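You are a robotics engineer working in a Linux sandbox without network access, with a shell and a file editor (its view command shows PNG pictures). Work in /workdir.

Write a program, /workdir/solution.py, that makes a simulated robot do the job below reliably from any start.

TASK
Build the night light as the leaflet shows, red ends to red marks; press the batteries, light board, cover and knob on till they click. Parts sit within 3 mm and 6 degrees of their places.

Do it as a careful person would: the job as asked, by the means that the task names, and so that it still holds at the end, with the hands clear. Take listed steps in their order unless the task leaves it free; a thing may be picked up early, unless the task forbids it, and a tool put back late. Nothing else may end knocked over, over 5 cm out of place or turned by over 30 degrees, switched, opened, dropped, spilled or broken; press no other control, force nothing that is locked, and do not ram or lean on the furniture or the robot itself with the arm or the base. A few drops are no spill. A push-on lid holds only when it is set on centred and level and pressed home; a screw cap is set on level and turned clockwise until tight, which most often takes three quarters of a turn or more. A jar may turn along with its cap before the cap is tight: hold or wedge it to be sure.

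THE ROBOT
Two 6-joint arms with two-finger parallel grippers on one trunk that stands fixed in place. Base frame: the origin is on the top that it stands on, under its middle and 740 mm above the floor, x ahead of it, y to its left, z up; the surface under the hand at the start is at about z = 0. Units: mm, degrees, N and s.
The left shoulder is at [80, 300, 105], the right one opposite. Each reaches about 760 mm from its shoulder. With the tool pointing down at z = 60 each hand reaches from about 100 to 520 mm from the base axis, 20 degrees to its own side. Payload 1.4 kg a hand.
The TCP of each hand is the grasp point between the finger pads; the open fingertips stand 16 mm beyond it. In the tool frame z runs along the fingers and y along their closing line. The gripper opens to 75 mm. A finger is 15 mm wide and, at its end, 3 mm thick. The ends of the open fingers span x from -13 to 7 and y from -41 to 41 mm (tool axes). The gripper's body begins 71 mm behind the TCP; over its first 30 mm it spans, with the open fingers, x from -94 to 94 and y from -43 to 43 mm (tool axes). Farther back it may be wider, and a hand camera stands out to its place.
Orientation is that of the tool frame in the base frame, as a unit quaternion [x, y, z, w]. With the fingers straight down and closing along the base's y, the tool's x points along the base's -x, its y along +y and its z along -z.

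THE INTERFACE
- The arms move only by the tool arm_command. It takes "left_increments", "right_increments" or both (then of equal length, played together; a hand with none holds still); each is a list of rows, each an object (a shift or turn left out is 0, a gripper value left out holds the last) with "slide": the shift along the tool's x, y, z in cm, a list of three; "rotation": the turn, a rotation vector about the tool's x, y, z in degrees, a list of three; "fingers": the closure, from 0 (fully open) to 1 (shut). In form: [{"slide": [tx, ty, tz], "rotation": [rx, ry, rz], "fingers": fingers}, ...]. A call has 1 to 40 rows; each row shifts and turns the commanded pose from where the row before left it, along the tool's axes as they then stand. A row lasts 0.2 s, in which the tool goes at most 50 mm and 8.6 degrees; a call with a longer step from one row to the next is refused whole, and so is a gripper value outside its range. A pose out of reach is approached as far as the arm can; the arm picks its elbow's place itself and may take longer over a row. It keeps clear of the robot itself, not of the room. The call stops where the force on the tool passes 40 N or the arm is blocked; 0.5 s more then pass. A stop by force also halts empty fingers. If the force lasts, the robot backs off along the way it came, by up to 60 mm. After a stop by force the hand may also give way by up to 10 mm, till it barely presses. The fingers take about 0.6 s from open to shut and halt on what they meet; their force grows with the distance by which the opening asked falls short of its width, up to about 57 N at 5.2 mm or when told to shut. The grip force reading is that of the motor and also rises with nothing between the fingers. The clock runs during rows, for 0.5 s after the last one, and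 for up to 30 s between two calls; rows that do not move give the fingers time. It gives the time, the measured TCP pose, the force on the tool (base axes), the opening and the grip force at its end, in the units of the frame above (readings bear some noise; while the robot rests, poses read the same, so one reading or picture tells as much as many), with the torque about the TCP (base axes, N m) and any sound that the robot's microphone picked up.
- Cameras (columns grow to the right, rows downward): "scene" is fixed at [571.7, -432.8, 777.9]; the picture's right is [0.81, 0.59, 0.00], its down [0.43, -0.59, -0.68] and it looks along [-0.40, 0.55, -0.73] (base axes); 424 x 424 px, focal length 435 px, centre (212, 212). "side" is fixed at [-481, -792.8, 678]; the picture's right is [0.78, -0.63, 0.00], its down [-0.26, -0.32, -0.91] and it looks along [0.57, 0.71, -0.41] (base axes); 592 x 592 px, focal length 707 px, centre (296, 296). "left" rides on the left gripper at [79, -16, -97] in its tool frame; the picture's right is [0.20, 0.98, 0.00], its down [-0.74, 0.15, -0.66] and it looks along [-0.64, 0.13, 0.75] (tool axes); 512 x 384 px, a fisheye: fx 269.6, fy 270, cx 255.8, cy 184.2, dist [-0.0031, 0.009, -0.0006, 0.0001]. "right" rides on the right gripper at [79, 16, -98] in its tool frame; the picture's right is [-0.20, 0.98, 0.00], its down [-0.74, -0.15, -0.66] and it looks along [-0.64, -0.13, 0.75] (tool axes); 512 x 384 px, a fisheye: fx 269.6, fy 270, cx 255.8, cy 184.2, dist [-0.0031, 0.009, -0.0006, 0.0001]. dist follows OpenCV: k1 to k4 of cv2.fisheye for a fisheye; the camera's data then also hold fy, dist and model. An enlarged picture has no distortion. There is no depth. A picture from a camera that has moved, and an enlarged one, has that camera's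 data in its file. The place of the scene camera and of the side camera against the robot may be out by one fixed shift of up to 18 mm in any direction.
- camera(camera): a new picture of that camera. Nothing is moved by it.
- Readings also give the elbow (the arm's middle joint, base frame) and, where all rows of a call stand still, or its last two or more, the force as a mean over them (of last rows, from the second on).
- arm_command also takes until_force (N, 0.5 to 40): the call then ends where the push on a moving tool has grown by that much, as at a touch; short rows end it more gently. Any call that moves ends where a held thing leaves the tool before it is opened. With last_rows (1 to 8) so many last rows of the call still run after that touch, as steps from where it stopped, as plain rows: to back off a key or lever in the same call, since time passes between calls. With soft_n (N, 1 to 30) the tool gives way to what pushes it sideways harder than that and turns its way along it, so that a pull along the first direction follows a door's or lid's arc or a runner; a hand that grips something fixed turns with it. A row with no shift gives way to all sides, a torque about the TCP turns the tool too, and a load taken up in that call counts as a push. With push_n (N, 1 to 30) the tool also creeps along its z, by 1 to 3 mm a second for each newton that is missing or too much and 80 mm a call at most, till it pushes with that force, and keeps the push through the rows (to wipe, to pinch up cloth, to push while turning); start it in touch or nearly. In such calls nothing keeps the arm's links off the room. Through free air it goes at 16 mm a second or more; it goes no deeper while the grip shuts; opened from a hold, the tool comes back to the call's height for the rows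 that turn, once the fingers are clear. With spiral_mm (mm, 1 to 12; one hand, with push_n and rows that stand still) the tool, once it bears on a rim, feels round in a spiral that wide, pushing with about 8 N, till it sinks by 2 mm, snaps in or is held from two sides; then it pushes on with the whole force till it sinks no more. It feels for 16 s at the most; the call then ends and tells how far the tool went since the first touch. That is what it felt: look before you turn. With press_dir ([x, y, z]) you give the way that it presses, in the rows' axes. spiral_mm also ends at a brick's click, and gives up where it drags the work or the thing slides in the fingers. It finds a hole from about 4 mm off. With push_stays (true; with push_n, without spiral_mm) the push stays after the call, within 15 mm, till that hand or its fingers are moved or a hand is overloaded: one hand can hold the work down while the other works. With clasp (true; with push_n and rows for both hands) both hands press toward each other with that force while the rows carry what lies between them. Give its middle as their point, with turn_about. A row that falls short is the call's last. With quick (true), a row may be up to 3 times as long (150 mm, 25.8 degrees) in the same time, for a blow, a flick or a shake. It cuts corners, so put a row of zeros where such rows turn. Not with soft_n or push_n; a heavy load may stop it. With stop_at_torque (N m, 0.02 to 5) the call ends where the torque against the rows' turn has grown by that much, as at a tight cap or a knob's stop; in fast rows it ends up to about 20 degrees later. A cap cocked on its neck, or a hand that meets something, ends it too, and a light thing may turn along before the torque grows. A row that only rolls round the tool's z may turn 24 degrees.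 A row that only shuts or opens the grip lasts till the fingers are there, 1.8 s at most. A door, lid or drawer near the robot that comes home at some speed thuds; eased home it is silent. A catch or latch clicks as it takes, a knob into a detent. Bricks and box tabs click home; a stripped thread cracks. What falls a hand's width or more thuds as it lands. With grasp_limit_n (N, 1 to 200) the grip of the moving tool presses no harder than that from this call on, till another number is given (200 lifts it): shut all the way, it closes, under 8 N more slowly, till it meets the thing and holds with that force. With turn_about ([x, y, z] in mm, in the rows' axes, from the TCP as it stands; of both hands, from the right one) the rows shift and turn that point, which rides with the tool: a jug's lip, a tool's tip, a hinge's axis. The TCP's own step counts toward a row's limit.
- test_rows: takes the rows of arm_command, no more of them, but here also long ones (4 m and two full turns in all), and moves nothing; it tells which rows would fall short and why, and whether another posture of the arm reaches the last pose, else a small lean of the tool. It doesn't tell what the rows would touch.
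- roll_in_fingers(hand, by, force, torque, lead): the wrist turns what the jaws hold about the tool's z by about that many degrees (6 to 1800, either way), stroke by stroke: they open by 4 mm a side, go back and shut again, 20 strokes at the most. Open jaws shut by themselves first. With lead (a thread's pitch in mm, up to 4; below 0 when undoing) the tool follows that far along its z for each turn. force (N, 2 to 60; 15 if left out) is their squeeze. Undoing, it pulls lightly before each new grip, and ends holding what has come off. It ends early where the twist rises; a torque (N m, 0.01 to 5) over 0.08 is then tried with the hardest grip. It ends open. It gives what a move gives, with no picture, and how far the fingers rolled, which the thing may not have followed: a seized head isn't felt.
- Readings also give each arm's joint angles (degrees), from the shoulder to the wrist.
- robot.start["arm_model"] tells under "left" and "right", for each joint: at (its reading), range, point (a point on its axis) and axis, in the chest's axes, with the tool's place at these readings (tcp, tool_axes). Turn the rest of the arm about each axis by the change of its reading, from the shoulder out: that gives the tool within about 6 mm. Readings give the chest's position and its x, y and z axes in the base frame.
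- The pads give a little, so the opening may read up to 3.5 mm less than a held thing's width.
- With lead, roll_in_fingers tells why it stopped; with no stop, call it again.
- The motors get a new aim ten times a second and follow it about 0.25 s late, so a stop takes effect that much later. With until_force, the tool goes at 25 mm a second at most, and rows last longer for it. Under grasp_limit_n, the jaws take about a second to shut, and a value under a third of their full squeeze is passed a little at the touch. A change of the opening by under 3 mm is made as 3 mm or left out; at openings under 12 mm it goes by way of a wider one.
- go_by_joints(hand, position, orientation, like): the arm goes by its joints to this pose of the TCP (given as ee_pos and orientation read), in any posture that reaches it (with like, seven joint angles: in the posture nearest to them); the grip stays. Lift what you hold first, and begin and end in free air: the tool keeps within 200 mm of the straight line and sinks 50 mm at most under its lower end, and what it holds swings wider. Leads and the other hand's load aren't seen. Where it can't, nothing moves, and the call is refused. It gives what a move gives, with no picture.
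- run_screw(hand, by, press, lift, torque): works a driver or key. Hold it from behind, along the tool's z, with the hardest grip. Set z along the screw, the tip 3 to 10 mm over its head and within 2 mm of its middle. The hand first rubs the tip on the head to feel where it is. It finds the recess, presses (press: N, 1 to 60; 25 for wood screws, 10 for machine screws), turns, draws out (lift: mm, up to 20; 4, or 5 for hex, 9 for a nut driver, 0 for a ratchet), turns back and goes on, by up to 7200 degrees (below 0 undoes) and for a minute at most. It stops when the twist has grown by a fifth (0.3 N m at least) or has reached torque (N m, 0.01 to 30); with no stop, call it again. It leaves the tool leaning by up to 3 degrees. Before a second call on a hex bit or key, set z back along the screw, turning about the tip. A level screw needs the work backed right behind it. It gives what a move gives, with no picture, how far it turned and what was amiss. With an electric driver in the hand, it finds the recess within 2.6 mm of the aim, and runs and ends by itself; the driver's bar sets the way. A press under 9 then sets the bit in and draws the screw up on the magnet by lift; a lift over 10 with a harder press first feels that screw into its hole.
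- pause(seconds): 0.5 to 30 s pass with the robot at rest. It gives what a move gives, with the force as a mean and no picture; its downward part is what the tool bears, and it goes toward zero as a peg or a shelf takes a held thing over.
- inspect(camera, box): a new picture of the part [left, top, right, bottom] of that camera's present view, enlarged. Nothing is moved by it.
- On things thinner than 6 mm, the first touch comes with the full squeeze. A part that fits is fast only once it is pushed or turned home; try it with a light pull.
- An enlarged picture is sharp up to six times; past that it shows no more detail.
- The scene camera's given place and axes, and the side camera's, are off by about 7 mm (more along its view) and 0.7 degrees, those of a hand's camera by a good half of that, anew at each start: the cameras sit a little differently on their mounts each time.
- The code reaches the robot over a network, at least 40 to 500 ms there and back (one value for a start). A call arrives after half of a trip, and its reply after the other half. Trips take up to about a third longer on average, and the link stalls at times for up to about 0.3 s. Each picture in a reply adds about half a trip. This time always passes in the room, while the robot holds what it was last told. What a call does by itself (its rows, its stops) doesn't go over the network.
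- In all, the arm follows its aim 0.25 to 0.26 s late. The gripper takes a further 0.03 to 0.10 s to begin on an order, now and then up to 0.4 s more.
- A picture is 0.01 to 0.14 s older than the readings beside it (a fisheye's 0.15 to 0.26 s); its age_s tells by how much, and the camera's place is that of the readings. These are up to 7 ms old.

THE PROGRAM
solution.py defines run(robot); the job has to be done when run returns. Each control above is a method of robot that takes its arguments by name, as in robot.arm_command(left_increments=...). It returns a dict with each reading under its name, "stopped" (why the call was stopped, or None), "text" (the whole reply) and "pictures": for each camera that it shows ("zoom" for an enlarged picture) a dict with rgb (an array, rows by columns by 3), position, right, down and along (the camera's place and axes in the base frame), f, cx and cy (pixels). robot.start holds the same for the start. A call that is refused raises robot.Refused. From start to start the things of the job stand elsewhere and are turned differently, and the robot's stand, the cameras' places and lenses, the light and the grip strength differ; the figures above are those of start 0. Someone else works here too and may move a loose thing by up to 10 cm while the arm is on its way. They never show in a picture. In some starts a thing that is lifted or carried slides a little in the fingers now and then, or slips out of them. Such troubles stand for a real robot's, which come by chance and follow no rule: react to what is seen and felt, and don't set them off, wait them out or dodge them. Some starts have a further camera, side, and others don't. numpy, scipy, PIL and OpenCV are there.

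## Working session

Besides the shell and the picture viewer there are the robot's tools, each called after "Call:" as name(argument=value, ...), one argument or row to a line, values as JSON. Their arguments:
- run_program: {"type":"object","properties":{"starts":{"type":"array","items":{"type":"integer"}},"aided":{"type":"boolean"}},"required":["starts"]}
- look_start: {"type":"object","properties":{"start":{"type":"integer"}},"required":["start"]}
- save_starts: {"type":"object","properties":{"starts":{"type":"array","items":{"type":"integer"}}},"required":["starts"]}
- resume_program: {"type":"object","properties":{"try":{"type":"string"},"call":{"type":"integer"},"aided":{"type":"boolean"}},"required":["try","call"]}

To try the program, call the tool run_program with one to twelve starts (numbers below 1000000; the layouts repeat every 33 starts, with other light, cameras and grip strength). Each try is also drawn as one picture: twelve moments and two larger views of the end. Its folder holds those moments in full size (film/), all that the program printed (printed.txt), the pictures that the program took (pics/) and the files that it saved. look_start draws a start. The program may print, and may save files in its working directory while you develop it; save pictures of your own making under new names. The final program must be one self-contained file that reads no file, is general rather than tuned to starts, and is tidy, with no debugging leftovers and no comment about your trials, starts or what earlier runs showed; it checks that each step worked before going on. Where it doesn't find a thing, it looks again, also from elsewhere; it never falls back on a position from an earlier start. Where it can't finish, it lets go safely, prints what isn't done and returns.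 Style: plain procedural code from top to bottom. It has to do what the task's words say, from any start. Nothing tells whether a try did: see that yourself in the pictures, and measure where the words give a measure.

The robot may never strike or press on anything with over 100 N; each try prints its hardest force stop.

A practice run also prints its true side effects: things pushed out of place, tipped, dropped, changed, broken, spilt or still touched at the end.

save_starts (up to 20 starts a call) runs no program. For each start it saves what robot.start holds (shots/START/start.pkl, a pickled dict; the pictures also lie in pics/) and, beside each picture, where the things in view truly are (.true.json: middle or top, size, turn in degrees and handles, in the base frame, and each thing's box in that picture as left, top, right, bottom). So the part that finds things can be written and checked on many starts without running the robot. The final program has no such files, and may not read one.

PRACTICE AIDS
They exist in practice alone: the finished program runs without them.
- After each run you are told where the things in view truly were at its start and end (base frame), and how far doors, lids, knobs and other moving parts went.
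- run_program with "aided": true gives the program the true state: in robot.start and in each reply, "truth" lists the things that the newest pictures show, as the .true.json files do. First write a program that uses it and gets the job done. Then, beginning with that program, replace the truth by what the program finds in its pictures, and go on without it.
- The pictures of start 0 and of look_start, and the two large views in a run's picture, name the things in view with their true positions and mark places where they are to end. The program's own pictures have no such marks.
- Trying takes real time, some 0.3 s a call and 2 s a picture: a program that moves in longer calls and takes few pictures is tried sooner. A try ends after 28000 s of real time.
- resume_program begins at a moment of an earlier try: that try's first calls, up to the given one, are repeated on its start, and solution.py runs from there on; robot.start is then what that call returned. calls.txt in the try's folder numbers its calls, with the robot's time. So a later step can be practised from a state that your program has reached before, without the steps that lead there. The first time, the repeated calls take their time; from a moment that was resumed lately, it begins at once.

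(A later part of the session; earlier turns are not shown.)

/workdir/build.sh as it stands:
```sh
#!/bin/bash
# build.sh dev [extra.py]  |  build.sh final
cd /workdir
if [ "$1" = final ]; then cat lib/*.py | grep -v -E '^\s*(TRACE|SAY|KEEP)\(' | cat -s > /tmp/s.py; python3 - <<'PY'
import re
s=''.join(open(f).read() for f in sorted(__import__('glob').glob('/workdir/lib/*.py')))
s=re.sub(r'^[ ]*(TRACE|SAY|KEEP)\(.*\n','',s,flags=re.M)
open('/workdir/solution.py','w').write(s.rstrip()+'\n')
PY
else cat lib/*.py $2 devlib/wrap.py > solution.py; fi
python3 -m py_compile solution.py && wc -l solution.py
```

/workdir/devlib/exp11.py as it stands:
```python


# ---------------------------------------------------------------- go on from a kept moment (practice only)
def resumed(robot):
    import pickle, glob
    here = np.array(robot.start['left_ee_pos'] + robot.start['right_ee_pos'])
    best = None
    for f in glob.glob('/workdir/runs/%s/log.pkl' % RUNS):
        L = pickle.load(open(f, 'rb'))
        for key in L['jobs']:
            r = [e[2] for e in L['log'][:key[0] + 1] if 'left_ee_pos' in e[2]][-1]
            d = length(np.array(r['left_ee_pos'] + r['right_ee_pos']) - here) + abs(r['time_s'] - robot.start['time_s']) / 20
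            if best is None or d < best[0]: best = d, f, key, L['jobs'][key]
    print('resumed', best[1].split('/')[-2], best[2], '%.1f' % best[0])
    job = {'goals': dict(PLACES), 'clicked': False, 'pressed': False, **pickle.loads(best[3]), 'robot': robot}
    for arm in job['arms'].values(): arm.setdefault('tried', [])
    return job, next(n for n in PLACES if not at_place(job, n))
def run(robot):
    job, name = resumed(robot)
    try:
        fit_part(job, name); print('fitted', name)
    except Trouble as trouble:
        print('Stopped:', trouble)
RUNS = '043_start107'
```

Call:
run_program(
  starts=[7,11,26],
  aided=true,
)

```text
start 7: the program ran to its end; ended at 274 s after 103 calls; force stops 0; side effects: none; picture: runs/047_start7/film.png
truly, at the start (base frame, mm): lamp base middle [277.0, 158.0, 27.0], turned 91.0 degrees; wave panel middle [257.0, -100.0, 31.0], turned -73.0 degrees; hill panel middle [301.0, -87.0, 43.0], turned -73.0 degrees; mountain panel middle [345.0, -73.0, 56.0], turned -73.0 degrees; sun panel middle [388.0, -61.0, 70.0], turned -73.0 degrees; battery middle [367.0, 505.0, 7.0], turned 147.0 degrees; battery middle [166.0, 608.0, 7.0], turned -7.0 degrees; light board middle [433.0, 541.0, 8.0], turned 102.0 degrees; slotted cover middle [199.0, 392.0, 22.0], turned -101.0 degrees; dimmer knob middle [401.0, 341.0, 9.0], turned 17.0 degrees; battery rest middle [260.0, 530.0, 7.0], turned 0.0 degrees; panel rack middle [323.0, -80.0, 10.0], turned -73.0 degrees
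truly, at the end (base frame, mm): lamp base middle [277.0, 158.0, 27.0], turned 91.0 degrees; wave panel middle [296.0, -124.0, 20.0], turned -74.0 degrees; hill panel middle [318.0, -65.0, 45.0], turned -73.0 degrees; mountain panel middle [347.0, -73.0, 56.0], turned -73.0 degrees; sun panel middle [388.0, -61.0, 70.0], turned -73.0 degrees; battery middle [367.0, 505.0, 7.0], turned 147.0 degrees; battery middle [166.0, 608.0, 7.0], turned -7.0 degrees; light board middle [433.0, 541.0, 8.0], turned 102.0 degrees; slotted cover middle [264.0, 404.0, 22.0], turned -97.0 degrees; dimmer knob middle [401.0, 341.0, 9.0], turned 17.0 degrees; battery rest middle [260.0, 530.0, 7.0], turned 0.0 degrees; panel rack middle [323.0, -80.0, 10.0], turned -73.0 degrees; leaflet middle [612.0, 238.0, 133.0], turned -95.0 degrees
dragged cover [71.6 29.7  0.1]
test drop
hill top 70.38708407759388
test drop
wave top 35.39524714174175
calls 103 cpu 50

start 11: the program ran to its end; ended at 229 s after 105 calls; force stops 0; side effects: none; picture: runs/047_start11/film.png
truly, at the start (base frame, mm): lamp base middle [217.0, -13.0, 27.0], turned -162.0 degrees; wave panel middle [255.0, -275.0, 31.0], turned -55.0 degrees; hill panel middle [292.0, -249.0, 43.0], turned -55.0 degrees; mountain panel middle [330.0, -222.0, 56.0], turned -55.0 degrees; sun panel middle [366.0, -196.0, 70.0], turned -55.0 degrees; battery middle [168.0, 459.0, 7.0], turned -88.0 degrees; battery middle [551.0, 208.0, 7.0], turned -6.0 degrees; light board middle [461.0, 258.0, 8.0], turned -129.0 degrees; slotted cover middle [275.0, 267.0, 22.0], turned 34.0 degrees; dimmer knob middle [418.0, 531.0, 9.0], turned -170.0 degrees; panel rack middle [311.0, -235.0, 10.0], turned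 -55.0 degrees; battery rest middle [260.0, 430.0, 7.0], turned 0.0 degrees; leaflet middle [537.0, -66.0, 133.0], turned -92.0 degrees
truly, at the end (base frame, mm): lamp base middle [217.0, -13.0, 27.0], turned -162.0 degrees; wave panel middle [196.0, -246.0, 6.0], turned -61.0 degrees; hill panel middle [268.0, -212.0, 41.0], turned -55.0 degrees; mountain panel middle [330.0, -222.0, 56.0], turned -55.0 degrees; sun panel middle [366.0, -196.0, 70.0], turned -55.0 degrees; battery middle [168.0, 459.0, 7.0], turned -88.0 degrees; battery middle [551.0, 208.0, 7.0], turned -6.0 degrees; light board middle [461.0, 258.0, 8.0], turned -129.0 degrees; slotted cover middle [293.0, 253.0, 22.0], turned 33.0 degrees; dimmer knob middle [418.0, 531.0, 9.0], turned -170.0 degrees; panel rack middle [312.0, -235.0, 10.0], turned -55.0 degrees; battery rest middle [260.0, 430.0, 7.0], turned 0.0 degrees
dragged cover [ 32.3 -23.3   0. ]
test drop
hill top 89.2945472963538
test drop
wave top 9.498151574562094
calls 105 cpu 50

start 26: the program ran to its end; ended at 188 s after 91 calls; force stops 0; side effects: none; picture: runs/047_start26/film.png
truly, at the start (base frame, mm): lamp base middle [301.0, -47.0, 27.0], turned 15.0 degrees; wave panel middle [224.0, -288.0, 31.0], turned -106.0 degrees; hill panel middle [268.0, -301.0, 43.0], turned -106.0 degrees; mountain panel middle [312.0, -314.0, 56.0], turned -106.0 degrees; sun panel middle [355.0, -326.0, 70.0], turned -106.0 degrees; battery middle [180.0, 371.0, 7.0], turned -92.0 degrees; battery middle [379.0, 371.0, 7.0], turned -24.0 degrees; light board middle [322.0, 233.0, 8.0], turned 18.0 degrees; slotted cover middle [127.0, 116.0, 22.0], turned -163.0 degrees; dimmer knob middle [385.0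, 322.0, 9.0], turned -11.0 degrees; panel rack middle [290.0, -307.0, 10.0], turned -106.0 degrees; battery rest middle [260.0, 330.0, 7.0], turned 0.0 degrees; leaflet middle [548.0, 54.0, 133.0], turned -84.0 degrees
truly, at the end (base frame, mm): lamp base middle [301.0, -47.0, 27.0], turned 15.0 degrees; wave panel middle [241.0, -224.0, 16.0], turned -116.0 degrees; hill panel middle [269.0, -236.0, 15.0], turned -79.0 degrees; mountain panel middle [312.0, -314.0, 56.0], turned -106.0 degrees; sun panel middle [354.0, -326.0, 70.0], turned -106.0 degrees; battery middle [180.0, 371.0, 7.0], turned -92.0 degrees; battery middle [379.0, 371.0, 7.0], turned -24.0 degrees; light board middle [322.0, 233.0, 8.0], turned 18.0 degrees; slotted cover middle [155.0, 72.0, 22.0], turned -178.0 degrees; dimmer knob middle [385.0, 322.0, 9.0], turned -11.0 degrees; panel rack middle [290.0, -307.0, 10.0], turned -106.0 degrees; battery rest middle [260.0, 330.0, 7.0], turned 0.0 degrees
dragged cover [ 33.6 -48.7   0. ]
test drop
hill top 29.706270584959647
test drop
wave top 30.355877928677216
calls 91 cpu 37
```

```bash
cd /workdir && ./build.sh dev devlib/exp11.py
```

```text
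2365 solution.py
```

Call:
resume_program(
  try="043_start107",
  call=99,
  aided=true,
)

```text
start 107: the program ran to its end; ended at 322 s after 54 calls; force stops 0; side effects: none; picture: runs/048_start107/film.png
truly, at the start (base frame, mm): lamp base middle [352.0, -79.0, 27.0], turned 48.0 degrees; wave panel middle [404.0, -356.0, 31.0], turned -10.0 degrees; hill panel middle [413.0, -310.0, 43.0], turned -10.0 degrees; mountain panel middle [421.0, -265.0, 56.0], turned -10.0 degrees; sun panel middle [429.0, -221.0, 70.0], turned -10.0 degrees; battery middle [153.0, 191.0, 7.0], turned -69.0 degrees; battery middle [122.0, 138.0, 7.0], turned 15.0 degrees; light board middle [247.0, -242.0, 8.0], turned -96.0 degrees; slotted cover middle [206.0, 22.0, 22.0], turned 104.0 degrees; dimmer knob middle [67.0, -73.0, 9.0], turned 59.0 degrees; panel rack middle [417.0, -288.0, 10.0], turned -10.0 degrees; leaflet middle [526.0, 135.0, 133.0], turned -35.0 degrees; battery rest middle [21.0, 134.0, 7.0], turned 45.0 degrees
truly, at the end (base frame, mm): lamp base middle [353.0, -79.0, 27.0], turned 48.0 degrees; wave panel middle [404.0, -356.0, 31.0], turned -10.0 degrees; hill panel middle [413.0, -310.0, 43.0], turned -10.0 degrees; mountain panel middle [421.0, -265.0, 56.0], turned -10.0 degrees; sun panel middle [429.0, -221.0, 70.0], turned -10.0 degrees; battery middle [400.0, -67.0, 28.0], turned 49.0 degrees; battery middle [347.0, -127.0, 27.0], turned 49.0 degrees; light board middle [247.0, -242.0, 8.0], turned -96.0 degrees; slotted cover middle [206.0, 22.0, 22.0], turned 104.0 degrees; dimmer knob middle [67.0, -73.0, 9.0], turned 59.0 degrees; leaflet middle [526.0, 135.0, 133.0], turned -35.0 degrees; panel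 rack middle [417.0, -288.0, 10.0], turned -10.0 degrees; battery rest middle [21.0, 134.0, 7.0], turned 45.0 degrees
resumed 043_start107 (99, 'pick second battery') 0.3
fitted second battery
calls 54 cpu 9
```

```bash
cd /workdir && cut -c1-170 runs/048_start107/said.txt | head -70
```

```text
[0 200s] ===== second battery left score -276 False out [0. 0. 1.] pitch 20
[2 208s]   #1 observe second battery share 0.87 n 116 odd 8 moved [-2.7 -2.7  0.9 -0.2  2.4 -1.6]
[4 210s]   #2 observe second battery share 0.87 n 132 odd 2 moved [-0.1  0.3  0.3 -0.6  0.6 -0.5]
[8 217s]     unsettled [ 0.2  0.8  3.   0.4 -0.2  0.5]
[9 218s] closed second battery 11.9 [-2.6  0.7 -0.8 -0.2 -0.2 -0.1]
[11 221s]   #3 held second battery share 0.95 n 118 odd -1 moved [-1.7  0.8 -2.2  0.   1.6 -1.9]
[11 221s] halt second battery [ 213.9 -140.1    7.4]
[13 234s]   #4 held second battery share 0.96 n 122 odd -1 moved [ 0.2  0.9 -1.   0.2 -2.2 -2. ]
[24 252s]   #5 observe second battery share 0.98 n 83 odd 3 moved [-1.6  4.6  2.5  0.8  0.4  0.8]
[24 252s] ===== second battery right score 144 True out [0. 0. 1.] pitch 5
[29 270s]   #6 observe second battery share 1.00 n 99 odd 4 moved [-5.8 -3.5 -2.7 -0.  -1.7 -0.1]
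[32 281s]   #7 observe second battery share 0.79 n 103 odd 6 moved [ 1.5 -1.8 -0.3 -0.2  2.  -0.7]
[34 286s] closed second battery 12.9 [ 0.9 -0.6 -0.6 -0.1  0.   0.1]
[36 288s]   #8 held second battery share 0.79 n 66 odd -1 moved [ 1.  -0.2 -0.6 -0.2  0.8 -0.3]
[38 296s]   #9 observe base share 0.94 n 334 odd 1 moved [-0.9 -0.1 -0.1 -0.3  0.1 -0.3]
[39 296s]   #10 held second battery share 0.95 n 82 odd -1 moved [-0.3 -0.2  0.3 -0.3  0.5 -0.4]
[41 299s]   #11 observe base share 0.93 n 369 odd 1 moved [-0.  -0.6  0.2 -0.1  0.1 -0.1]
[46 307s]     unsettled [-0.  -1.  -0.2  0.  -0.   0. ]
[46 307s] try second battery base (0, 0) 0
[47 309s] down second battery [ 0.5  0.9  4.7 -0.1 -0.3  0. ] [0.8 0.2 2.1]
[49 314s]   pressed 11 True [-0.3 -0.6  8.2]
[54 321s]   #12 observe second battery share 0.95 n 105 odd 1 moved [-0.6  0.6  0.  -0.3 -0.6  0.5]
```

```bash
cd /workdir
./build.sh dev
```

```text
2341 solution.py
```

Call:
run_program(
  starts=[108,109,110,111,112,113,114,115,116,117,118,119],
)

```text
start 108: the program ran to its end; ended at 592 s after 337 calls; force stops 0; side effects: none; picture: runs/049_start108/film.png
truly, at the start (base frame, mm): lamp base middle [251.0, -178.0, 27.0], turned -94.0 degrees; wave panel middle [297.0, -358.0, 31.0], turned -111.0 degrees; hill panel middle [340.0, -375.0, 43.0], turned -111.0 degrees; mountain panel middle [383.0, -391.0, 56.0], turned -111.0 degrees; sun panel middle [425.0, -407.0, 70.0], turned -111.0 degrees; battery middle [350.0, 286.0, 7.0], turned 161.0 degrees; battery middle [311.0, 96.0, 7.0], turned 102.0 degrees; light board middle [425.0, 269.0, 8.0], turned 102.0 degrees; slotted cover middle [136.0, 49.0, 22.0], turned -73.0 degrees; dimmer knob middle [338.0, 207.0,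 9.0], turned -2.0 degrees; panel rack middle [361.0, -383.0, 10.0], turned -111.0 degrees; battery rest middle [260.0, 230.0, 7.0], turned 0.0 degrees; leaflet middle [517.0, -61.0, 133.0], turned -90.0 degrees
truly, at the end (base frame, mm): lamp base middle [251.0, -178.0, 27.0], turned -94.0 degrees; wave panel middle [254.0, -178.0, 65.0], turned -94.0 degrees; hill panel middle [265.0, -178.0, 77.0], turned 87.0 degrees; mountain panel middle [276.0, -179.0, 90.0], turned 86.0 degrees; sun panel middle [287.0, -180.0, 104.0], turned -94.0 degrees; battery middle [221.0, -216.0, 27.0], turned -94.0 degrees; battery middle [226.0, -136.0, 28.0], turned -93.0 degrees; light board middle [270.0, -179.0, 24.0], turned -94.0 degrees; slotted cover middle [251.0, -178.0, 32.0], turned -94.0 degrees; dimmer knob middle [223.0, -176.0, 51.0], turned 156.0 degrees; battery rest middle [260.0, 230.0, 7.0], turned 0.0 degrees; panel rack middle [362.0, -383.0, 10.0], turned -111.0 degrees; leaflet middle [517.0, -61.0, 133.0], turned -90.0 degrees
The night light is built.
calls 337 cpu 48

start 109: the program ran to its end; ended at 584 s after 313 calls; force stops 0; side effects: none; picture: runs/049_start109/film.png
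truly, at the start (base frame, mm): lamp base middle [297.0, 207.0, 27.0], turned -13.0 degrees; wave panel middle [119.0, -11.0, 31.0], turned -62.0 degrees; hill panel middle [160.0, 10.0, 43.0], turned -62.0 degrees; mountain panel middle [201.0, 32.0, 56.0], turned -62.0 degrees; sun panel middle [240.0, 52.0, 70.0], turned -62.0 degrees; battery middle [82.0, 624.0, 7.0], turned 62.0 degrees; battery middle [222.0, 428.0, 7.0], turned -67.0 degrees; light board middle [350.0, 414.0, 8.0], turned -136.0 degrees; slotted cover middle [453.0, 664.0, 22.0], turned 78.0 degrees; dimmer knob middle [446.0, 296.0, 9.0], turned -8.0 degrees; leaflet middle [615.0, 242.0, 133.0], turned -85.0 degrees; panel rack middle [180.0, 21.0, 10.0], turned -62.0 degrees; battery rest middle [260.0, 630.0, 7.0], turned 0.0 degrees
truly, at the end (base frame, mm): lamp base middle [297.0, 207.0, 27.0], turned -13.0 degrees; wave panel middle [297.0, 210.0, 65.0], turned -14.0 degrees; hill panel middle [300.0, 220.0, 77.0], turned -14.0 degrees; mountain panel middle [302.0, 231.0, 90.0], turned -14.0 degrees; sun panel middle [305.0, 242.0, 104.0], turned -14.0 degrees; battery middle [329.0, 171.0, 27.0], turned -14.0 degrees; light board middle [301.0, 226.0, 24.0], turned -14.0 degrees; slotted cover middle [297.0, 207.0, 32.0], turned -14.0 degrees; dimmer knob middle [290.0, 180.0, 51.0], turned 158.0 degrees; panel rack middle [180.0, 21.0, 10.0], turned -62.0 degrees; battery rest middle [260.0, 630.0, 7.0], turned 0.0 degrees
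The night light is built.
calls 313 cpu 47

start 110: the program ran to its end; ended at 706 s after 312 calls; force stops 0; side effects: none; picture: runs/049_start110/film.png
truly, at the start (base frame, mm): lamp base middle [217.0, -13.0, 27.0], turned -162.0 degrees; wave panel middle [255.0, -275.0, 31.0], turned -55.0 degrees; hill panel middle [292.0, -249.0, 43.0], turned -55.0 degrees; mountain panel middle [330.0, -222.0, 56.0], turned -55.0 degrees; sun panel middle [366.0, -196.0, 70.0], turned -55.0 degrees; battery middle [168.0, 459.0, 7.0], turned -88.0 degrees; battery middle [551.0, 208.0, 7.0], turned -6.0 degrees; light board middle [461.0, 258.0, 8.0], turned -129.0 degrees; slotted cover middle [275.0, 267.0, 22.0], turned 34.0 degrees; dimmer knob middle [418.0, 531.0, 9.0], turned -170.0 degrees; panel rack middle [311.0, -235.0, 10.0], turned -55.0 degrees; battery rest middle [260.0, 430.0, 7.0], turned 0.0 degrees; leaflet middle [537.0, -66.0, 133.0], turned -92.0 degrees
truly, at the end (base frame, mm): lamp base middle [216.0, -12.0, 27.0], turned -162.0 degrees; wave panel middle [217.0, -15.0, 65.0], turned -162.0 degrees; hill panel middle [220.0, -25.0, 77.0], turned 19.0 degrees; mountain panel middle [224.0, -36.0, 90.0], turned 18.0 degrees; sun panel middle [227.0, -46.0, 104.0], turned 18.0 degrees; battery middle [245.0, 27.0, 28.0], turned -162.0 degrees; battery middle [169.0, 2.0, 27.0], turned -162.0 degrees; light board middle [222.0, -30.0, 24.0], turned -161.0 degrees; slotted cover middle [216.0, -12.0, 32.0], turned -162.0 degrees; dimmer knob middle [207.0, 14.0, 51.0], turned 30.0 degrees; panel rack middle [310.0, -236.0, 10.0], turned -55.0 degrees; battery rest middle [260.0, 430.0, 7.0], turned 0.0 degrees
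The night light is built.
calls 312 cpu 54

start 111: the program ran to its end; ended at 540 s after 274 calls; force stops 0; side effects: none; picture: runs/049_start111/film.png
truly, at the start (base frame, mm): lamp base middle [230.0, -228.0, 27.0], turned -89.0 degrees; wave panel middle [180.0, -385.0, 31.0], turned -111.0 degrees; hill panel middle [223.0, -401.0, 43.0], turned -111.0 degrees; mountain panel middle [266.0, -418.0, 56.0], turned -111.0 degrees; sun panel middle [308.0, -434.0, 70.0], turned -111.0 degrees; battery middle [436.0, 64.0, 7.0], turned 3.0 degrees; battery middle [67.0, 82.0, 7.0], turned 39.0 degrees; light board middle [346.0, -260.0, 8.0], turned 55.0 degrees; slotted cover middle [182.0, -45.0, 22.0], turned -114.0 degrees; dimmer knob middle [301.0, -63.0, 9.0], turned -13.0 degrees; battery rest middle [260.0, 130.0, 7.0], turned 0.0 degrees; panel rack middle [245.0, -410.0, 10.0], turned -111.0 degrees
truly, at the end (base frame, mm): lamp base middle [229.0, -229.0, 27.0], turned -90.0 degrees; wave panel middle [231.0, -228.0, 65.0], turned 90.0 degrees; hill panel middle [242.0, -229.0, 77.0], turned 91.0 degrees; mountain panel middle [253.0, -228.0, 90.0], turned -90.0 degrees; sun panel middle [264.0, -229.0, 104.0], turned 91.0 degrees; battery middle [201.0, -269.0, 27.0], turned -89.0 degrees; battery middle [200.0, -189.0, 27.0], turned -90.0 degrees; light board middle [248.0, -229.0, 24.0], turned -90.0 degrees; slotted cover middle [229.0, -229.0, 32.0], turned -90.0 degrees; dimmer knob middle [201.0, -229.0, 51.0], turned -101.0 degrees; panel rack middle [244.0, -410.0, 10.0], turned -111.0 degrees; battery rest middle [260.0, 130.0, 7.0], turned 0.0 degrees; leaflet middle [573.0, -257.0, 133.0], turned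 -77.0 degrees
The night light is built.
calls 274 cpu 42

start 112: the program ran to its end; ended at 908 s after 392 calls; force stops 0; side effects: none; picture: runs/049_start112/film.png
truly, at the start (base frame, mm): lamp base middle [267.0, -171.0, 27.0], turned -7.0 degrees; wave panel middle [168.0, -358.0, 31.0], turned -106.0 degrees; hill panel middle [212.0, -371.0, 43.0], turned -106.0 degrees; mountain panel middle [256.0, -383.0, 56.0], turned -106.0 degrees; sun panel middle [299.0, -396.0, 70.0], turned -106.0 degrees; battery middle [329.0, 239.0, 10.0], turned -143.0 degrees; battery middle [448.0, -131.0, 7.0], turned 3.0 degrees; light board middle [214.0, 373.0, 8.0], turned 4.0 degrees; slotted cover middle [248.0, 85.0, 22.0], turned 86.0 degrees; dimmer knob middle [82.0, -19.0, 9.0], turned 106.0 degrees; battery rest middle [380.0, 217.0, 7.0], turned 16.0 degrees; panel rack middle [234.0, -377.0, 10.0], turned -106.0 degrees
truly, at the end (base frame, mm): lamp base middle [267.0, -171.0, 27.0], turned -7.0 degrees; wave panel middle [268.0, -168.0, 65.0], turned 173.0 degrees; hill panel middle [269.0, -158.0, 77.0], turned -7.0 degrees; mountain panel middle [270.0, -147.0, 90.0], turned -7.0 degrees; sun panel middle [272.0, -136.0, 104.0], turned -7.0 degrees; battery middle [303.0, -204.0, 27.0], turned -7.0 degrees; battery middle [224.0, -194.0, 27.0], turned -7.0 degrees; light board middle [269.0, -152.0, 24.0], turned -7.0 degrees; slotted cover middle [267.0, -171.0, 32.0], turned -7.0 degrees; dimmer knob middle [264.0, -199.0, 51.0], turned 160.0 degrees; panel rack middle [234.0, -377.0, 10.0], turned -106.0 degrees; battery rest middle [381.0, 217.0, 7.0], turned 16.0 degrees
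Trying again: the second battery is not where it was
The night light is built.
calls 392 cpu 93

start 113: the program ran to its end; ended at 613 s after 319 calls; force stops 0; side effects: none; picture: runs/049_start113/film.png
truly, at the start (base frame, mm): lamp base middle [245.0, -170.0, 27.0], turned -74.0 degrees; wave panel middle [175.0, -419.0, 31.0], turned -88.0 degrees; hill panel middle [221.0, -417.0, 43.0], turned -88.0 degrees; mountain panel middle [267.0, -415.0, 56.0], turned -88.0 degrees; sun panel middle [311.0, -414.0, 70.0], turned -88.0 degrees; battery middle [319.0, 88.0, 7.0], turned -31.0 degrees; battery middle [239.0, 136.0, 7.0], turned 61.0 degrees; light board middle [397.0, -80.0, 8.0], turned 89.0 degrees; slotted cover middle [132.0, 49.0, 22.0], turned -85.0 degrees; dimmer knob middle [406.0, 218.0, 9.0], turned -169.0 degrees; battery rest middle [260.0, 230.0, 7.0], turned 0.0 degrees; panel rack middle [244.0, -416.0, 10.0], turned -88.0 degrees
truly, at the end (base frame, mm): lamp base middle [247.0, -170.0, 27.0], turned -74.0 degrees; wave panel middle [249.0, -169.0, 65.0], turned -74.0 degrees; hill panel middle [259.0, -166.0, 77.0], turned -74.0 degrees; mountain panel middle [270.0, -163.0, 90.0], turned -74.0 degrees; sun panel middle [281.0, -160.0, 104.0], turned 106.0 degrees; battery middle [209.0, -139.0, 27.0], turned -74.0 degrees; battery middle [231.0, -216.0, 28.0], turned -74.0 degrees; light board middle [265.0, -165.0, 24.0], turned -75.0 degrees; slotted cover middle [247.0, -170.0, 32.0], turned -74.0 degrees; dimmer knob middle [220.0, -178.0, 51.0], turned -126.0 degrees; panel rack middle [244.0, -416.0, 10.0], turned -88.0 degrees; battery rest middle [260.0, 230.0, 7.0], turned 0.0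 degrees; leaflet middle [601.0, -266.0, 133.0], turned -95.0 degrees
Trying again: the second battery is not where it was
The night light is built.
calls 319 cpu 61

start 114: the program ran to its end; ended at 611 s after 328 calls; force stops 0; side effects: none; picture: runs/049_start114/film.png
truly, at the start (base frame, mm): lamp base middle [438.0, 168.0, 27.0], turned 120.0 degrees; wave panel middle [189.0, 1.0, 31.0], turned -110.0 degrees; hill panel middle [232.0, -14.0, 43.0], turned -110.0 degrees; mountain panel middle [275.0, -30.0, 56.0], turned -110.0 degrees; sun panel middle [317.0, -45.0, 70.0], turned -110.0 degrees; battery middle [721.0, 329.0, 7.0], turned -170.0 degrees; battery middle [529.0, 324.0, 7.0], turned 156.0 degrees; light board middle [646.0, 245.0, 8.0], turned 105.0 degrees; slotted cover middle [393.0, 430.0, 22.0], turned -63.0 degrees; dimmer knob middle [510.0, 278.0, 9.0], turned 151.0 degrees; panel rack middle [254.0, -22.0, 10.0], turned -110.0 degrees; leaflet middle [549.0, -101.0, 133.0], turned -136.0 degrees; battery rest middle [629.0, 474.0, 7.0], turned -45.0 degrees
truly, at the end (base frame, mm): lamp base middle [439.0, 167.0, 27.0], turned 121.0 degrees; wave panel middle [437.0, 166.0, 65.0], turned -59.0 degrees; hill panel middle [427.0, 161.0, 77.0], turned -59.0 degrees; mountain panel middle [418.0, 155.0, 90.0], turned -59.0 degrees; sun panel middle [409.0, 149.0, 104.0], turned -59.0 degrees; battery middle [442.0, 216.0, 27.0], turned 121.0 degrees; battery middle [484.0, 148.0, 27.0], turned 121.0 degrees; light board middle [423.0, 158.0, 24.0], turned 120.0 degrees; slotted cover middle [439.0, 167.0, 32.0], turned 121.0 degrees; dimmer knob middle [463.0, 182.0, 51.0], turned -40.0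 degrees; panel rack middle [253.0, -22.0, 10.0], turned -110.0 degrees
The night light is built.
calls 328 cpu 40

start 115: the program ran to its end; ended at 589 s after 327 calls; force stops 0; side effects: none; picture: runs/049_start115/film.png
truly, at the start (base frame, mm): lamp base middle [214.0, 67.0, 27.0], turned -15.0 degrees; wave panel middle [224.0, -181.0, 31.0], turned -106.0 degrees; hill panel middle [268.0, -194.0, 43.0], turned -106.0 degrees; mountain panel middle [313.0, -207.0, 56.0], turned -106.0 degrees; sun panel middle [355.0, -219.0, 70.0], turned -106.0 degrees; battery middle [352.0, 205.0, 7.0], turned -56.0 degrees; battery middle [259.0, 328.0, 7.0], turned -172.0 degrees; light board middle [380.0, 90.0, 8.0], turned 161.0 degrees; slotted cover middle [233.0, 239.0, 22.0], turned -9.0 degrees; dimmer knob middle [306.0, 509.0, 9.0], turned -142.0 degrees; panel rack middle [290.0, -200.0, 10.0], turned -106.0 degrees; battery rest middle [260.0, 430.0, 7.0], turned 0.0 degrees; leaflet middle [590.0, -26.0, 133.0], turned -95.0 degrees
truly, at the end (base frame, mm): lamp base middle [214.0, 67.0, 27.0], turned -14.0 degrees; wave panel middle [215.0, 69.0, 65.0], turned 166.0 degrees; hill panel middle [218.0, 80.0, 77.0], turned -14.0 degrees; mountain panel middle [220.0, 91.0, 90.0], turned -15.0 degrees; sun panel middle [223.0, 101.0, 104.0], turned -14.0 degrees; light board middle [219.0, 86.0, 24.0], turned -14.0 degrees; slotted cover middle [214.0, 67.0, 32.0], turned -15.0 degrees; dimmer knob middle [207.0, 40.0, 51.0], turned 69.0 degrees; panel rack middle [291.0, -200.0, 10.0], turned -107.0 degrees; battery rest middle [260.0, 430.0, 7.0], turned 0.0 degrees
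Trying again: the first battery is not where it was
Trying again: the knob is not where it was
The night light is built.
calls 327 cpu 58

start 116: the program ran to its end; ended at 840 s after 427 calls; force stops 0; side effects: none; picture: runs/049_start116/film.png
truly, at the start (base frame, mm): lamp base middle [348.0, -186.0, 27.0], turned -77.0 degrees; wave panel middle [188.0, -426.0, 31.0], turned -81.0 degrees; hill panel middle [233.0, -419.0, 43.0], turned -81.0 degrees; mountain panel middle [279.0, -412.0, 56.0], turned -81.0 degrees; sun panel middle [323.0, -405.0, 70.0], turned -81.0 degrees; battery middle [455.0, 208.0, 7.0], turned -147.0 degrees; battery middle [222.0, 337.0, 7.0], turned -121.0 degrees; light board middle [308.0, 33.0, 8.0], turned -1.0 degrees; slotted cover middle [160.0, -14.0, 22.0], turned 152.0 degrees; dimmer knob middle [367.0, 241.0, 9.0], turned 145.0 degrees; battery rest middle [260.0, 230.0, 7.0], turned 0.0 degrees; panel rack middle [256.0, -415.0, 10.0], turned -81.0 degrees; leaflet middle [578.0, -92.0, 133.0], turned -93.0 degrees
truly, at the end (base frame, mm): lamp base middle [349.0, -186.0, 27.0], turned -77.0 degrees; wave panel middle [351.0, -186.0, 65.0], turned -77.0 degrees; hill panel middle [362.0, -183.0, 77.0], turned -77.0 degrees; mountain panel middle [373.0, -181.0, 90.0], turned 103.0 degrees; sun panel middle [383.0, -178.0, 104.0], turned 103.0 degrees; battery middle [330.0, -232.0, 28.0], turned -77.0 degrees; battery middle [312.0, -154.0, 27.0], turned -77.0 degrees; light board middle [367.0, -182.0, 24.0], turned -77.0 degrees; slotted cover middle [349.0, -186.0, 32.0], turned -77.0 degrees; dimmer knob middle [321.0, -193.0, 51.0], turned 69.0 degrees; battery rest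 middle [260.0, 230.0, 7.0], turned 0.0 degrees; panel rack middle [255.0, -416.0, 10.0], turned -81.0 degrees
Trying again: the first battery is not where it was
The night light is built.
calls 427 cpu 97

start 117: the program ran to its end; ended at 547 s after 321 calls; force stops 0; side effects: none; picture: runs/049_start117/film.png
truly, at the start (base frame, mm): lamp base middle [446.0, 118.0, 27.0], turned 158.0 degrees; wave panel middle [249.0, -31.0, 31.0], turned -127.0 degrees; hill panel middle [286.0, -58.0, 43.0], turned -127.0 degrees; mountain panel middle [323.0, -86.0, 56.0], turned -127.0 degrees; sun panel middle [358.0, -113.0, 70.0], turned -127.0 degrees; battery middle [488.0, 483.0, 7.0], turned 158.0 degrees; battery middle [593.0, 316.0, 7.0], turned -144.0 degrees; light board middle [567.0, 230.0, 8.0], turned -60.0 degrees; slotted cover middle [396.0, 344.0, 22.0], turned -119.0 degrees; dimmer knob middle [495.0, 303.0, 9.0], turned 25.0 degrees; panel rack middle [304.0, -72.0, 10.0], turned -127.0 degrees; battery rest middle [527.0, 571.0, 7.0], turned -21.0 degrees; leaflet middle [659.0, 11.0, 133.0], turned -138.0 degrees
truly, at the end (base frame, mm): lamp base middle [447.0, 119.0, 27.0], turned 158.0 degrees; wave panel middle [445.0, 116.0, 65.0], turned 158.0 degrees; hill panel middle [442.0, 106.0, 77.0], turned -22.0 degrees; mountain panel middle [438.0, 96.0, 90.0], turned -22.0 degrees; sun panel middle [433.0, 86.0, 104.0], turned -22.0 degrees; battery middle [494.0, 130.0, 27.0], turned 158.0 degrees; battery middle [420.0, 160.0, 27.0], turned 158.0 degrees; light board middle [440.0, 101.0, 24.0], turned 158.0 degrees; slotted cover middle [447.0, 119.0, 32.0], turned 158.0 degrees; dimmer knob middle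 [457.0, 145.0, 51.0], turned 165.0 degrees; panel rack middle [301.0, -70.0, 10.0], turned -127.0 degrees
The night light is built.
calls 321 cpu 38

start 118: the program ran to its end; ended at 549 s after 305 calls; force stops 0; side effects: none; picture: runs/049_start118/film.png
truly, at the start (base frame, mm): lamp base middle [236.0, -22.0, 27.0], turned 177.0 degrees; wave panel middle [305.0, -233.0, 31.0], turned -66.0 degrees; hill panel middle [347.0, -214.0, 43.0], turned -66.0 degrees; mountain panel middle [389.0, -195.0, 56.0], turned -66.0 degrees; sun panel middle [430.0, -177.0, 70.0], turned -66.0 degrees; battery middle [359.0, 404.0, 7.0], turned 71.0 degrees; battery middle [532.0, 426.0, 7.0], turned 171.0 degrees; light board middle [127.0, 129.0, 8.0], turned -101.0 degrees; slotted cover middle [332.0, 141.0, 22.0], turned 39.0 degrees; dimmer knob middle [184.0, 258.0, 9.0], turned -96.0 degrees; panel rack middle [368.0, -204.0, 10.0], turned -66.0 degrees; battery rest middle [260.0, 430.0, 7.0], turned 0.0 degrees; leaflet middle [580.0, 59.0, 133.0], turned -89.0 degrees
truly, at the end (base frame, mm): lamp base middle [238.0, -23.0, 27.0], turned 178.0 degrees; wave panel middle [238.0, -26.0, 65.0], turned 178.0 degrees; hill panel middle [237.0, -37.0, 77.0], turned -2.0 degrees; mountain panel middle [236.0, -48.0, 90.0], turned -2.0 degrees; sun panel middle [236.0, -59.0, 104.0], turned -2.0 degrees; battery middle [198.0, 6.0, 27.0], turned 178.0 degrees; battery middle [278.0, 4.0, 28.0], turned 178.0 degrees; light board middle [237.0, -42.0, 24.0], turned 178.0 degrees; slotted cover middle [238.0, -23.0, 32.0], turned 178.0 degrees; dimmer knob middle [238.0, 5.0, 51.0], turned 67.0 degrees; battery rest middle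 [260.0, 430.0, 7.0], turned 0.0 degrees; panel rack middle [368.0, -205.0, 10.0], turned -66.0 degrees
The night light is built.
calls 305 cpu 48

start 119: the program ran to its end; ended at 602 s after 311 calls; force stops 0; side effects: none; picture: runs/049_start119/film.png
truly, at the start (base frame, mm): lamp base middle [217.0, -178.0, 27.0], turned -60.0 degrees; wave panel middle [202.0, -355.0, 31.0], turned -110.0 degrees; hill panel middle [245.0, -371.0, 43.0], turned -110.0 degrees; mountain panel middle [288.0, -387.0, 56.0], turned -110.0 degrees; sun panel middle [330.0, -402.0, 70.0], turned -110.0 degrees; battery middle [112.0, 176.0, 7.0], turned -152.0 degrees; battery middle [239.0, 342.0, 7.0], turned 40.0 degrees; light board middle [509.0, 108.0, 8.0], turned -121.0 degrees; slotted cover middle [175.0, 29.0, 22.0], turned 10.0 degrees; dimmer knob middle [346.0, 114.0, 9.0], turned 62.0 degrees; battery rest middle [260.0, 230.0, 7.0], turned 0.0 degrees; panel rack middle [266.0, -379.0, 10.0], turned -110.0 degrees
truly, at the end (base frame, mm): lamp base middle [217.0, -179.0, 27.0], turned -60.0 degrees; wave panel middle [219.0, -178.0, 65.0], turned 120.0 degrees; hill panel middle [228.0, -172.0, 77.0], turned 120.0 degrees; mountain panel middle [238.0, -167.0, 90.0], turned -60.0 degrees; sun panel middle [248.0, -161.0, 104.0], turned -60.0 degrees; battery middle [173.0, -158.0, 28.0], turned -60.0 degrees; battery middle [213.0, -228.0, 27.0], turned -60.0 degrees; light board middle [233.0, -169.0, 24.0], turned -60.0 degrees; slotted cover middle [217.0, -179.0, 32.0], turned -60.0 degrees; dimmer knob middle [193.0, -193.0, 51.0], turned -160.0 degrees; panel rack middle [266.0, -379.0, 10.0], turned -110.0 degrees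; battery rest middle [260.0, 230.0, 7.0], turned 0.0 degrees; leaflet middle [552.0, -209.0, 133.0], turned -94.0 degrees
The night light is built.
calls 311 cpu 49
```

```bash
cd /workdir; cp -r lib /tmp/lib_049; awk '/===== second battery/{f=1} /===== board/{f=0} f' runs/049_start112/said.txt | cut -c1-170 | head -70; echo; awk '/===== first battery/{f=1} /===== second/{f=0} f' runs/049_start116/said.txt | cut -c1-170 | head -70; grep -n "pressed\|observe .* battery" runs/049_start115/said.txt | cut -c1-120
```

```text
[130 333s] ===== second battery right score 146 True out [0. 0. 1.] pitch 0
[132 340s]   #32 UNSEEN second battery share 0.00 n 0 odd -1 moved [ 0.  0. -0. -0.  0.  0.]
[132 340s] SETBACK the second battery is not where it was
[136 347s]   mark second battery [352.4 237.7] 0.58
[137 347s]   #33 found 0.75 True second battery share 0.82 n 54 odd 5 moved [-0.8  1.3  0.   0.   7.1 -9.2]
[137 347s] ===== second battery left score 3 False out [0. 0. 1.] pitch 0
[140 356s]   #34 observe second battery share 0.99 n 78 odd 14 moved [ 24.1 -17.8  -5.1  -0.6   4.5   0.4]
[142 360s]   #35 observe second battery share 0.92 n 109 odd 7 moved [ 1.5 -1.8  1.2  1.2 -1.8 -0.2]
[146 368s]     unsettled [ 0.7  0.1  1.3 -0.   0.1  0.1]
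[147 370s] closed second battery 13.0 [ 1.   1.7  1.4 -0.5  0.3 -0. ]
[149 372s]   #36 held second battery share 0.91 n 82 odd -1 moved [ 0.9 -0.1  1.8 -1.  -1.2  0.1]
[149 372s] halt second battery [ 139.7 -122.2    7.4]
[152 386s]   #37 held second battery share 0.89 n 80 odd -1 moved [-0.1 -0.1 -0.2 -0.6 -0.1  0.3]
[163 406s]   #38 observe second battery share 0.94 n 74 odd 1 moved [ 1.3 -0.4  3.8 -0.5 -1.7  0.2]
[163 406s] ===== second battery right score 146 True out [0. 0. 1.] pitch 0
[167 424s]   MOVED? second battery 32.58476239035444
[167 424s]   #39 observe second battery share 0.98 n 95 odd 32 moved [-1.7  2.5 -4.5 -0.7  0.3 -1.2]
[169 428s]   #40 observe second battery share 1.00 n 130 odd 3 moved [ 2.   0.2 -2.4 -0.1  1.4  0.2]
[171 433s] closed second battery 13.0 [ 0.4 -0.2  0.   0.3  0.  -0.4]
[173 436s]   #41 held second battery share 1.00 n 78 odd -1 moved [ 0.7 -0.3 -1.1  0.2  0.9  0.1]
[175 442s]   #42 observe base share 0.93 n 375 odd 1 moved [-0.3  0.2 -0.1 -0.2 -0.1  0.2]
[176 442s]   #43 held second battery share 1.00 n 82 odd -1 moved [-0.2 -0.3  0.1  0.1  0.5 -0.2]
[178 446s]   #44 observe base share 0.94 n 370 odd 1 moved [ 0.1  0.4 -0.2 -0.   0.   0.1]
[179 448s] try second battery base (0, 0) 0
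[180 451s] down second battery [ 0.5 -0.1  3.8  0.1 -0.1 -0.1] [ 0.5 -0.5  2.2]
[182 456s]   pressed 11 True [-0.6 -0.5  9.3]
[187 464s]   #45 observe second battery share 0.92 n 105 odd 1 moved [-0.4 -0.4 -1.1  0.3 -0.3 -0. ]

[119 278s] ===== first battery left score 3 False out [0. 0. 1.] pitch 0
[122 289s]   #16 observe first battery share 1.00 n 45 odd 4 moved [ 9.3 -6.3 -2.4  5.1 -1.   0.7]
[124 295s]   #17 UNSEEN first battery share 0.00 n 0 odd -1 moved [ 0.  0.  0.  0. -0. -0.]
[126 300s]   #18 UNSEEN first battery share 0.00 n 0 odd -1 moved [ 0. -0.  0. -0.  0. -0.]
[126 300s] SETBACK the first battery is not where it was
[128 302s]   mark first battery [315.6 351.6] 0.65
[129 302s]   #19 found 0.83 True first battery share 0.84 n 96 odd 0 moved [ 0.8 -0.6  0.6  0.5 -1.1 -5.4]
[129 302s] ===== first battery left score 3 False out [0. 0. 1.] pitch 0
[131 307s]   #20 observe first battery share 0.89 n 99 odd 1 moved [ 1.7  1.2 -0.4 -0.1 -0.1 -0.4]
[133 312s]   #21 observe first battery share 0.94 n 116 odd 2 moved [ 0.5  0.2 -1.3 -0.8 -0.   0.6]
[135 314s]   #22 observe first battery share 0.97 n 145 odd 2 moved [ 0.1  0.4  0.7 -1.4 -0.1  0.2]
[137 317s] closed first battery 12.7 [-0.5 -0.5 -0.5 -0.1  0.  -0. ]
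[139 320s]   #23 held first battery share 0.89 n 76 odd -1 moved [-0.2 -0.   0.3 -0.2 -0.  -0. ]
[139 320s] halt first battery [290.8  94.9   7.4]
[141 328s]   #24 held first battery share 0.90 n 77 odd -1 moved [ 0.  -0.1  0.  -0.2 -0.1  0.1]
[152 344s]   #25 observe first battery share 0.94 n 72 odd 3 moved [ 0.4  3.5  1.6 -0.4 -1.  -0. ]
[152 344s] ===== first battery right score 141 True out [0. 0. 1.] pitch 10
[155 355s]   #26 observe first battery share 0.94 n 88 odd 8 moved [-3.8 -1.1 -1.7  0.5 -0.3 -0.2]
[157 359s]   #27 observe first battery share 0.95 n 121 odd 11 moved [-1.3  2.4  3.7 -0.7  0.4 -0.4]
[159 360s]   #28 observe first battery share 0.94 n 140 odd 10 moved [-1.6  1.1 -0.4 -0.7  0.1 -0.3]
[162 365s] closed first battery 12.7 [ 0.1 -0.2 -0.4  0.2  0.1  0. ]
[164 367s]   #29 held first battery share 0.85 n 80 odd -1 moved [-0.5  0.2 -0.3  0.5 -0.3 -0.3]
[166 373s]   #30 observe base share 0.93 n 333 odd 1 moved [ 0.1 -0.6 -0.5 -0.2  0.4 -0.1]
[167 373s]   #31 held first battery share 0.90 n 83 odd -1 moved [ 0.2  0.1  0.2  0.4 -0.2 -0.2]
[169 376s]   #32 observe base share 0.84 n 289 odd 0 moved [-0.1  0.3  0.1 -0.  -0.1  0.1]
[174 382s]     unsettled [-0.3 -0.8 -1.6  0.2  0.   0.2]
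[174 382s] try first battery base (0, 0) 0
[175 384s] down first battery [-0.7  0.7  4.7  0.3  0.3  0.1] [-0.2  0.5  2.6]
[177 388s]   pressed 11 True [ 0.7  0.2 10.8]
[182 395s]   #33 observe first battery share 0.86 n 100 odd 1 moved [ 0.7 -0.3  0.4 -0.7 -0.6  0.2]
46:[74 123s]   #18 observe first battery share 0.90 n 101 odd 9 moved [ 1.8 -2.2 -3.   2.1  0.8 -0.2]
47:[76 128s]   #19 observe first battery share 0.84 n 82 odd 6 moved [ 5.2  7.  -6.3  1.  -0.4  0. ]
48:[78 130s]   #20 observe first battery share 0.86 n 130 odd 5 moved [-0.7  0.6 -0.5 -0.7 -0.5 -0.2]
58:[98 165s]   pressed 11 True [ 0.8 -1.7  6.5]
59:[103 172s]   #26 observe first battery share 0.80 n 105 odd 2 moved [ 0.  -0.5  0.9  0.5 -1.4 -0.2]
61:[105 177s]   #27 observe second battery share 0.90 n 54 odd 15 moved [-0.2  2.5 -3.1 -0.8 -3.  -2.5]
62:[107 183s]   #28 observe second battery share 0.86 n 117 odd 2 moved [ 0.1  0.7 -1.6 -0.5 -2.  -0.9]
71:[125 211s]   pressed 11 True [-0.3  0.7  7.6]
72:[130 218s]   #33 observe second battery share 0.89 n 101 odd 1 moved [-0.3  0.4 -0.6  0.  -0.8  0. ]
85:[159 278s]   pressed 21 True [ 0.7  1.6 20.2]
96:[183 326s]   pressed 16 True [ 1.1 -1.1 16.8]
114:[216 388s]   pressed 11 True [ 0.5 -1.4 12.3]
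```

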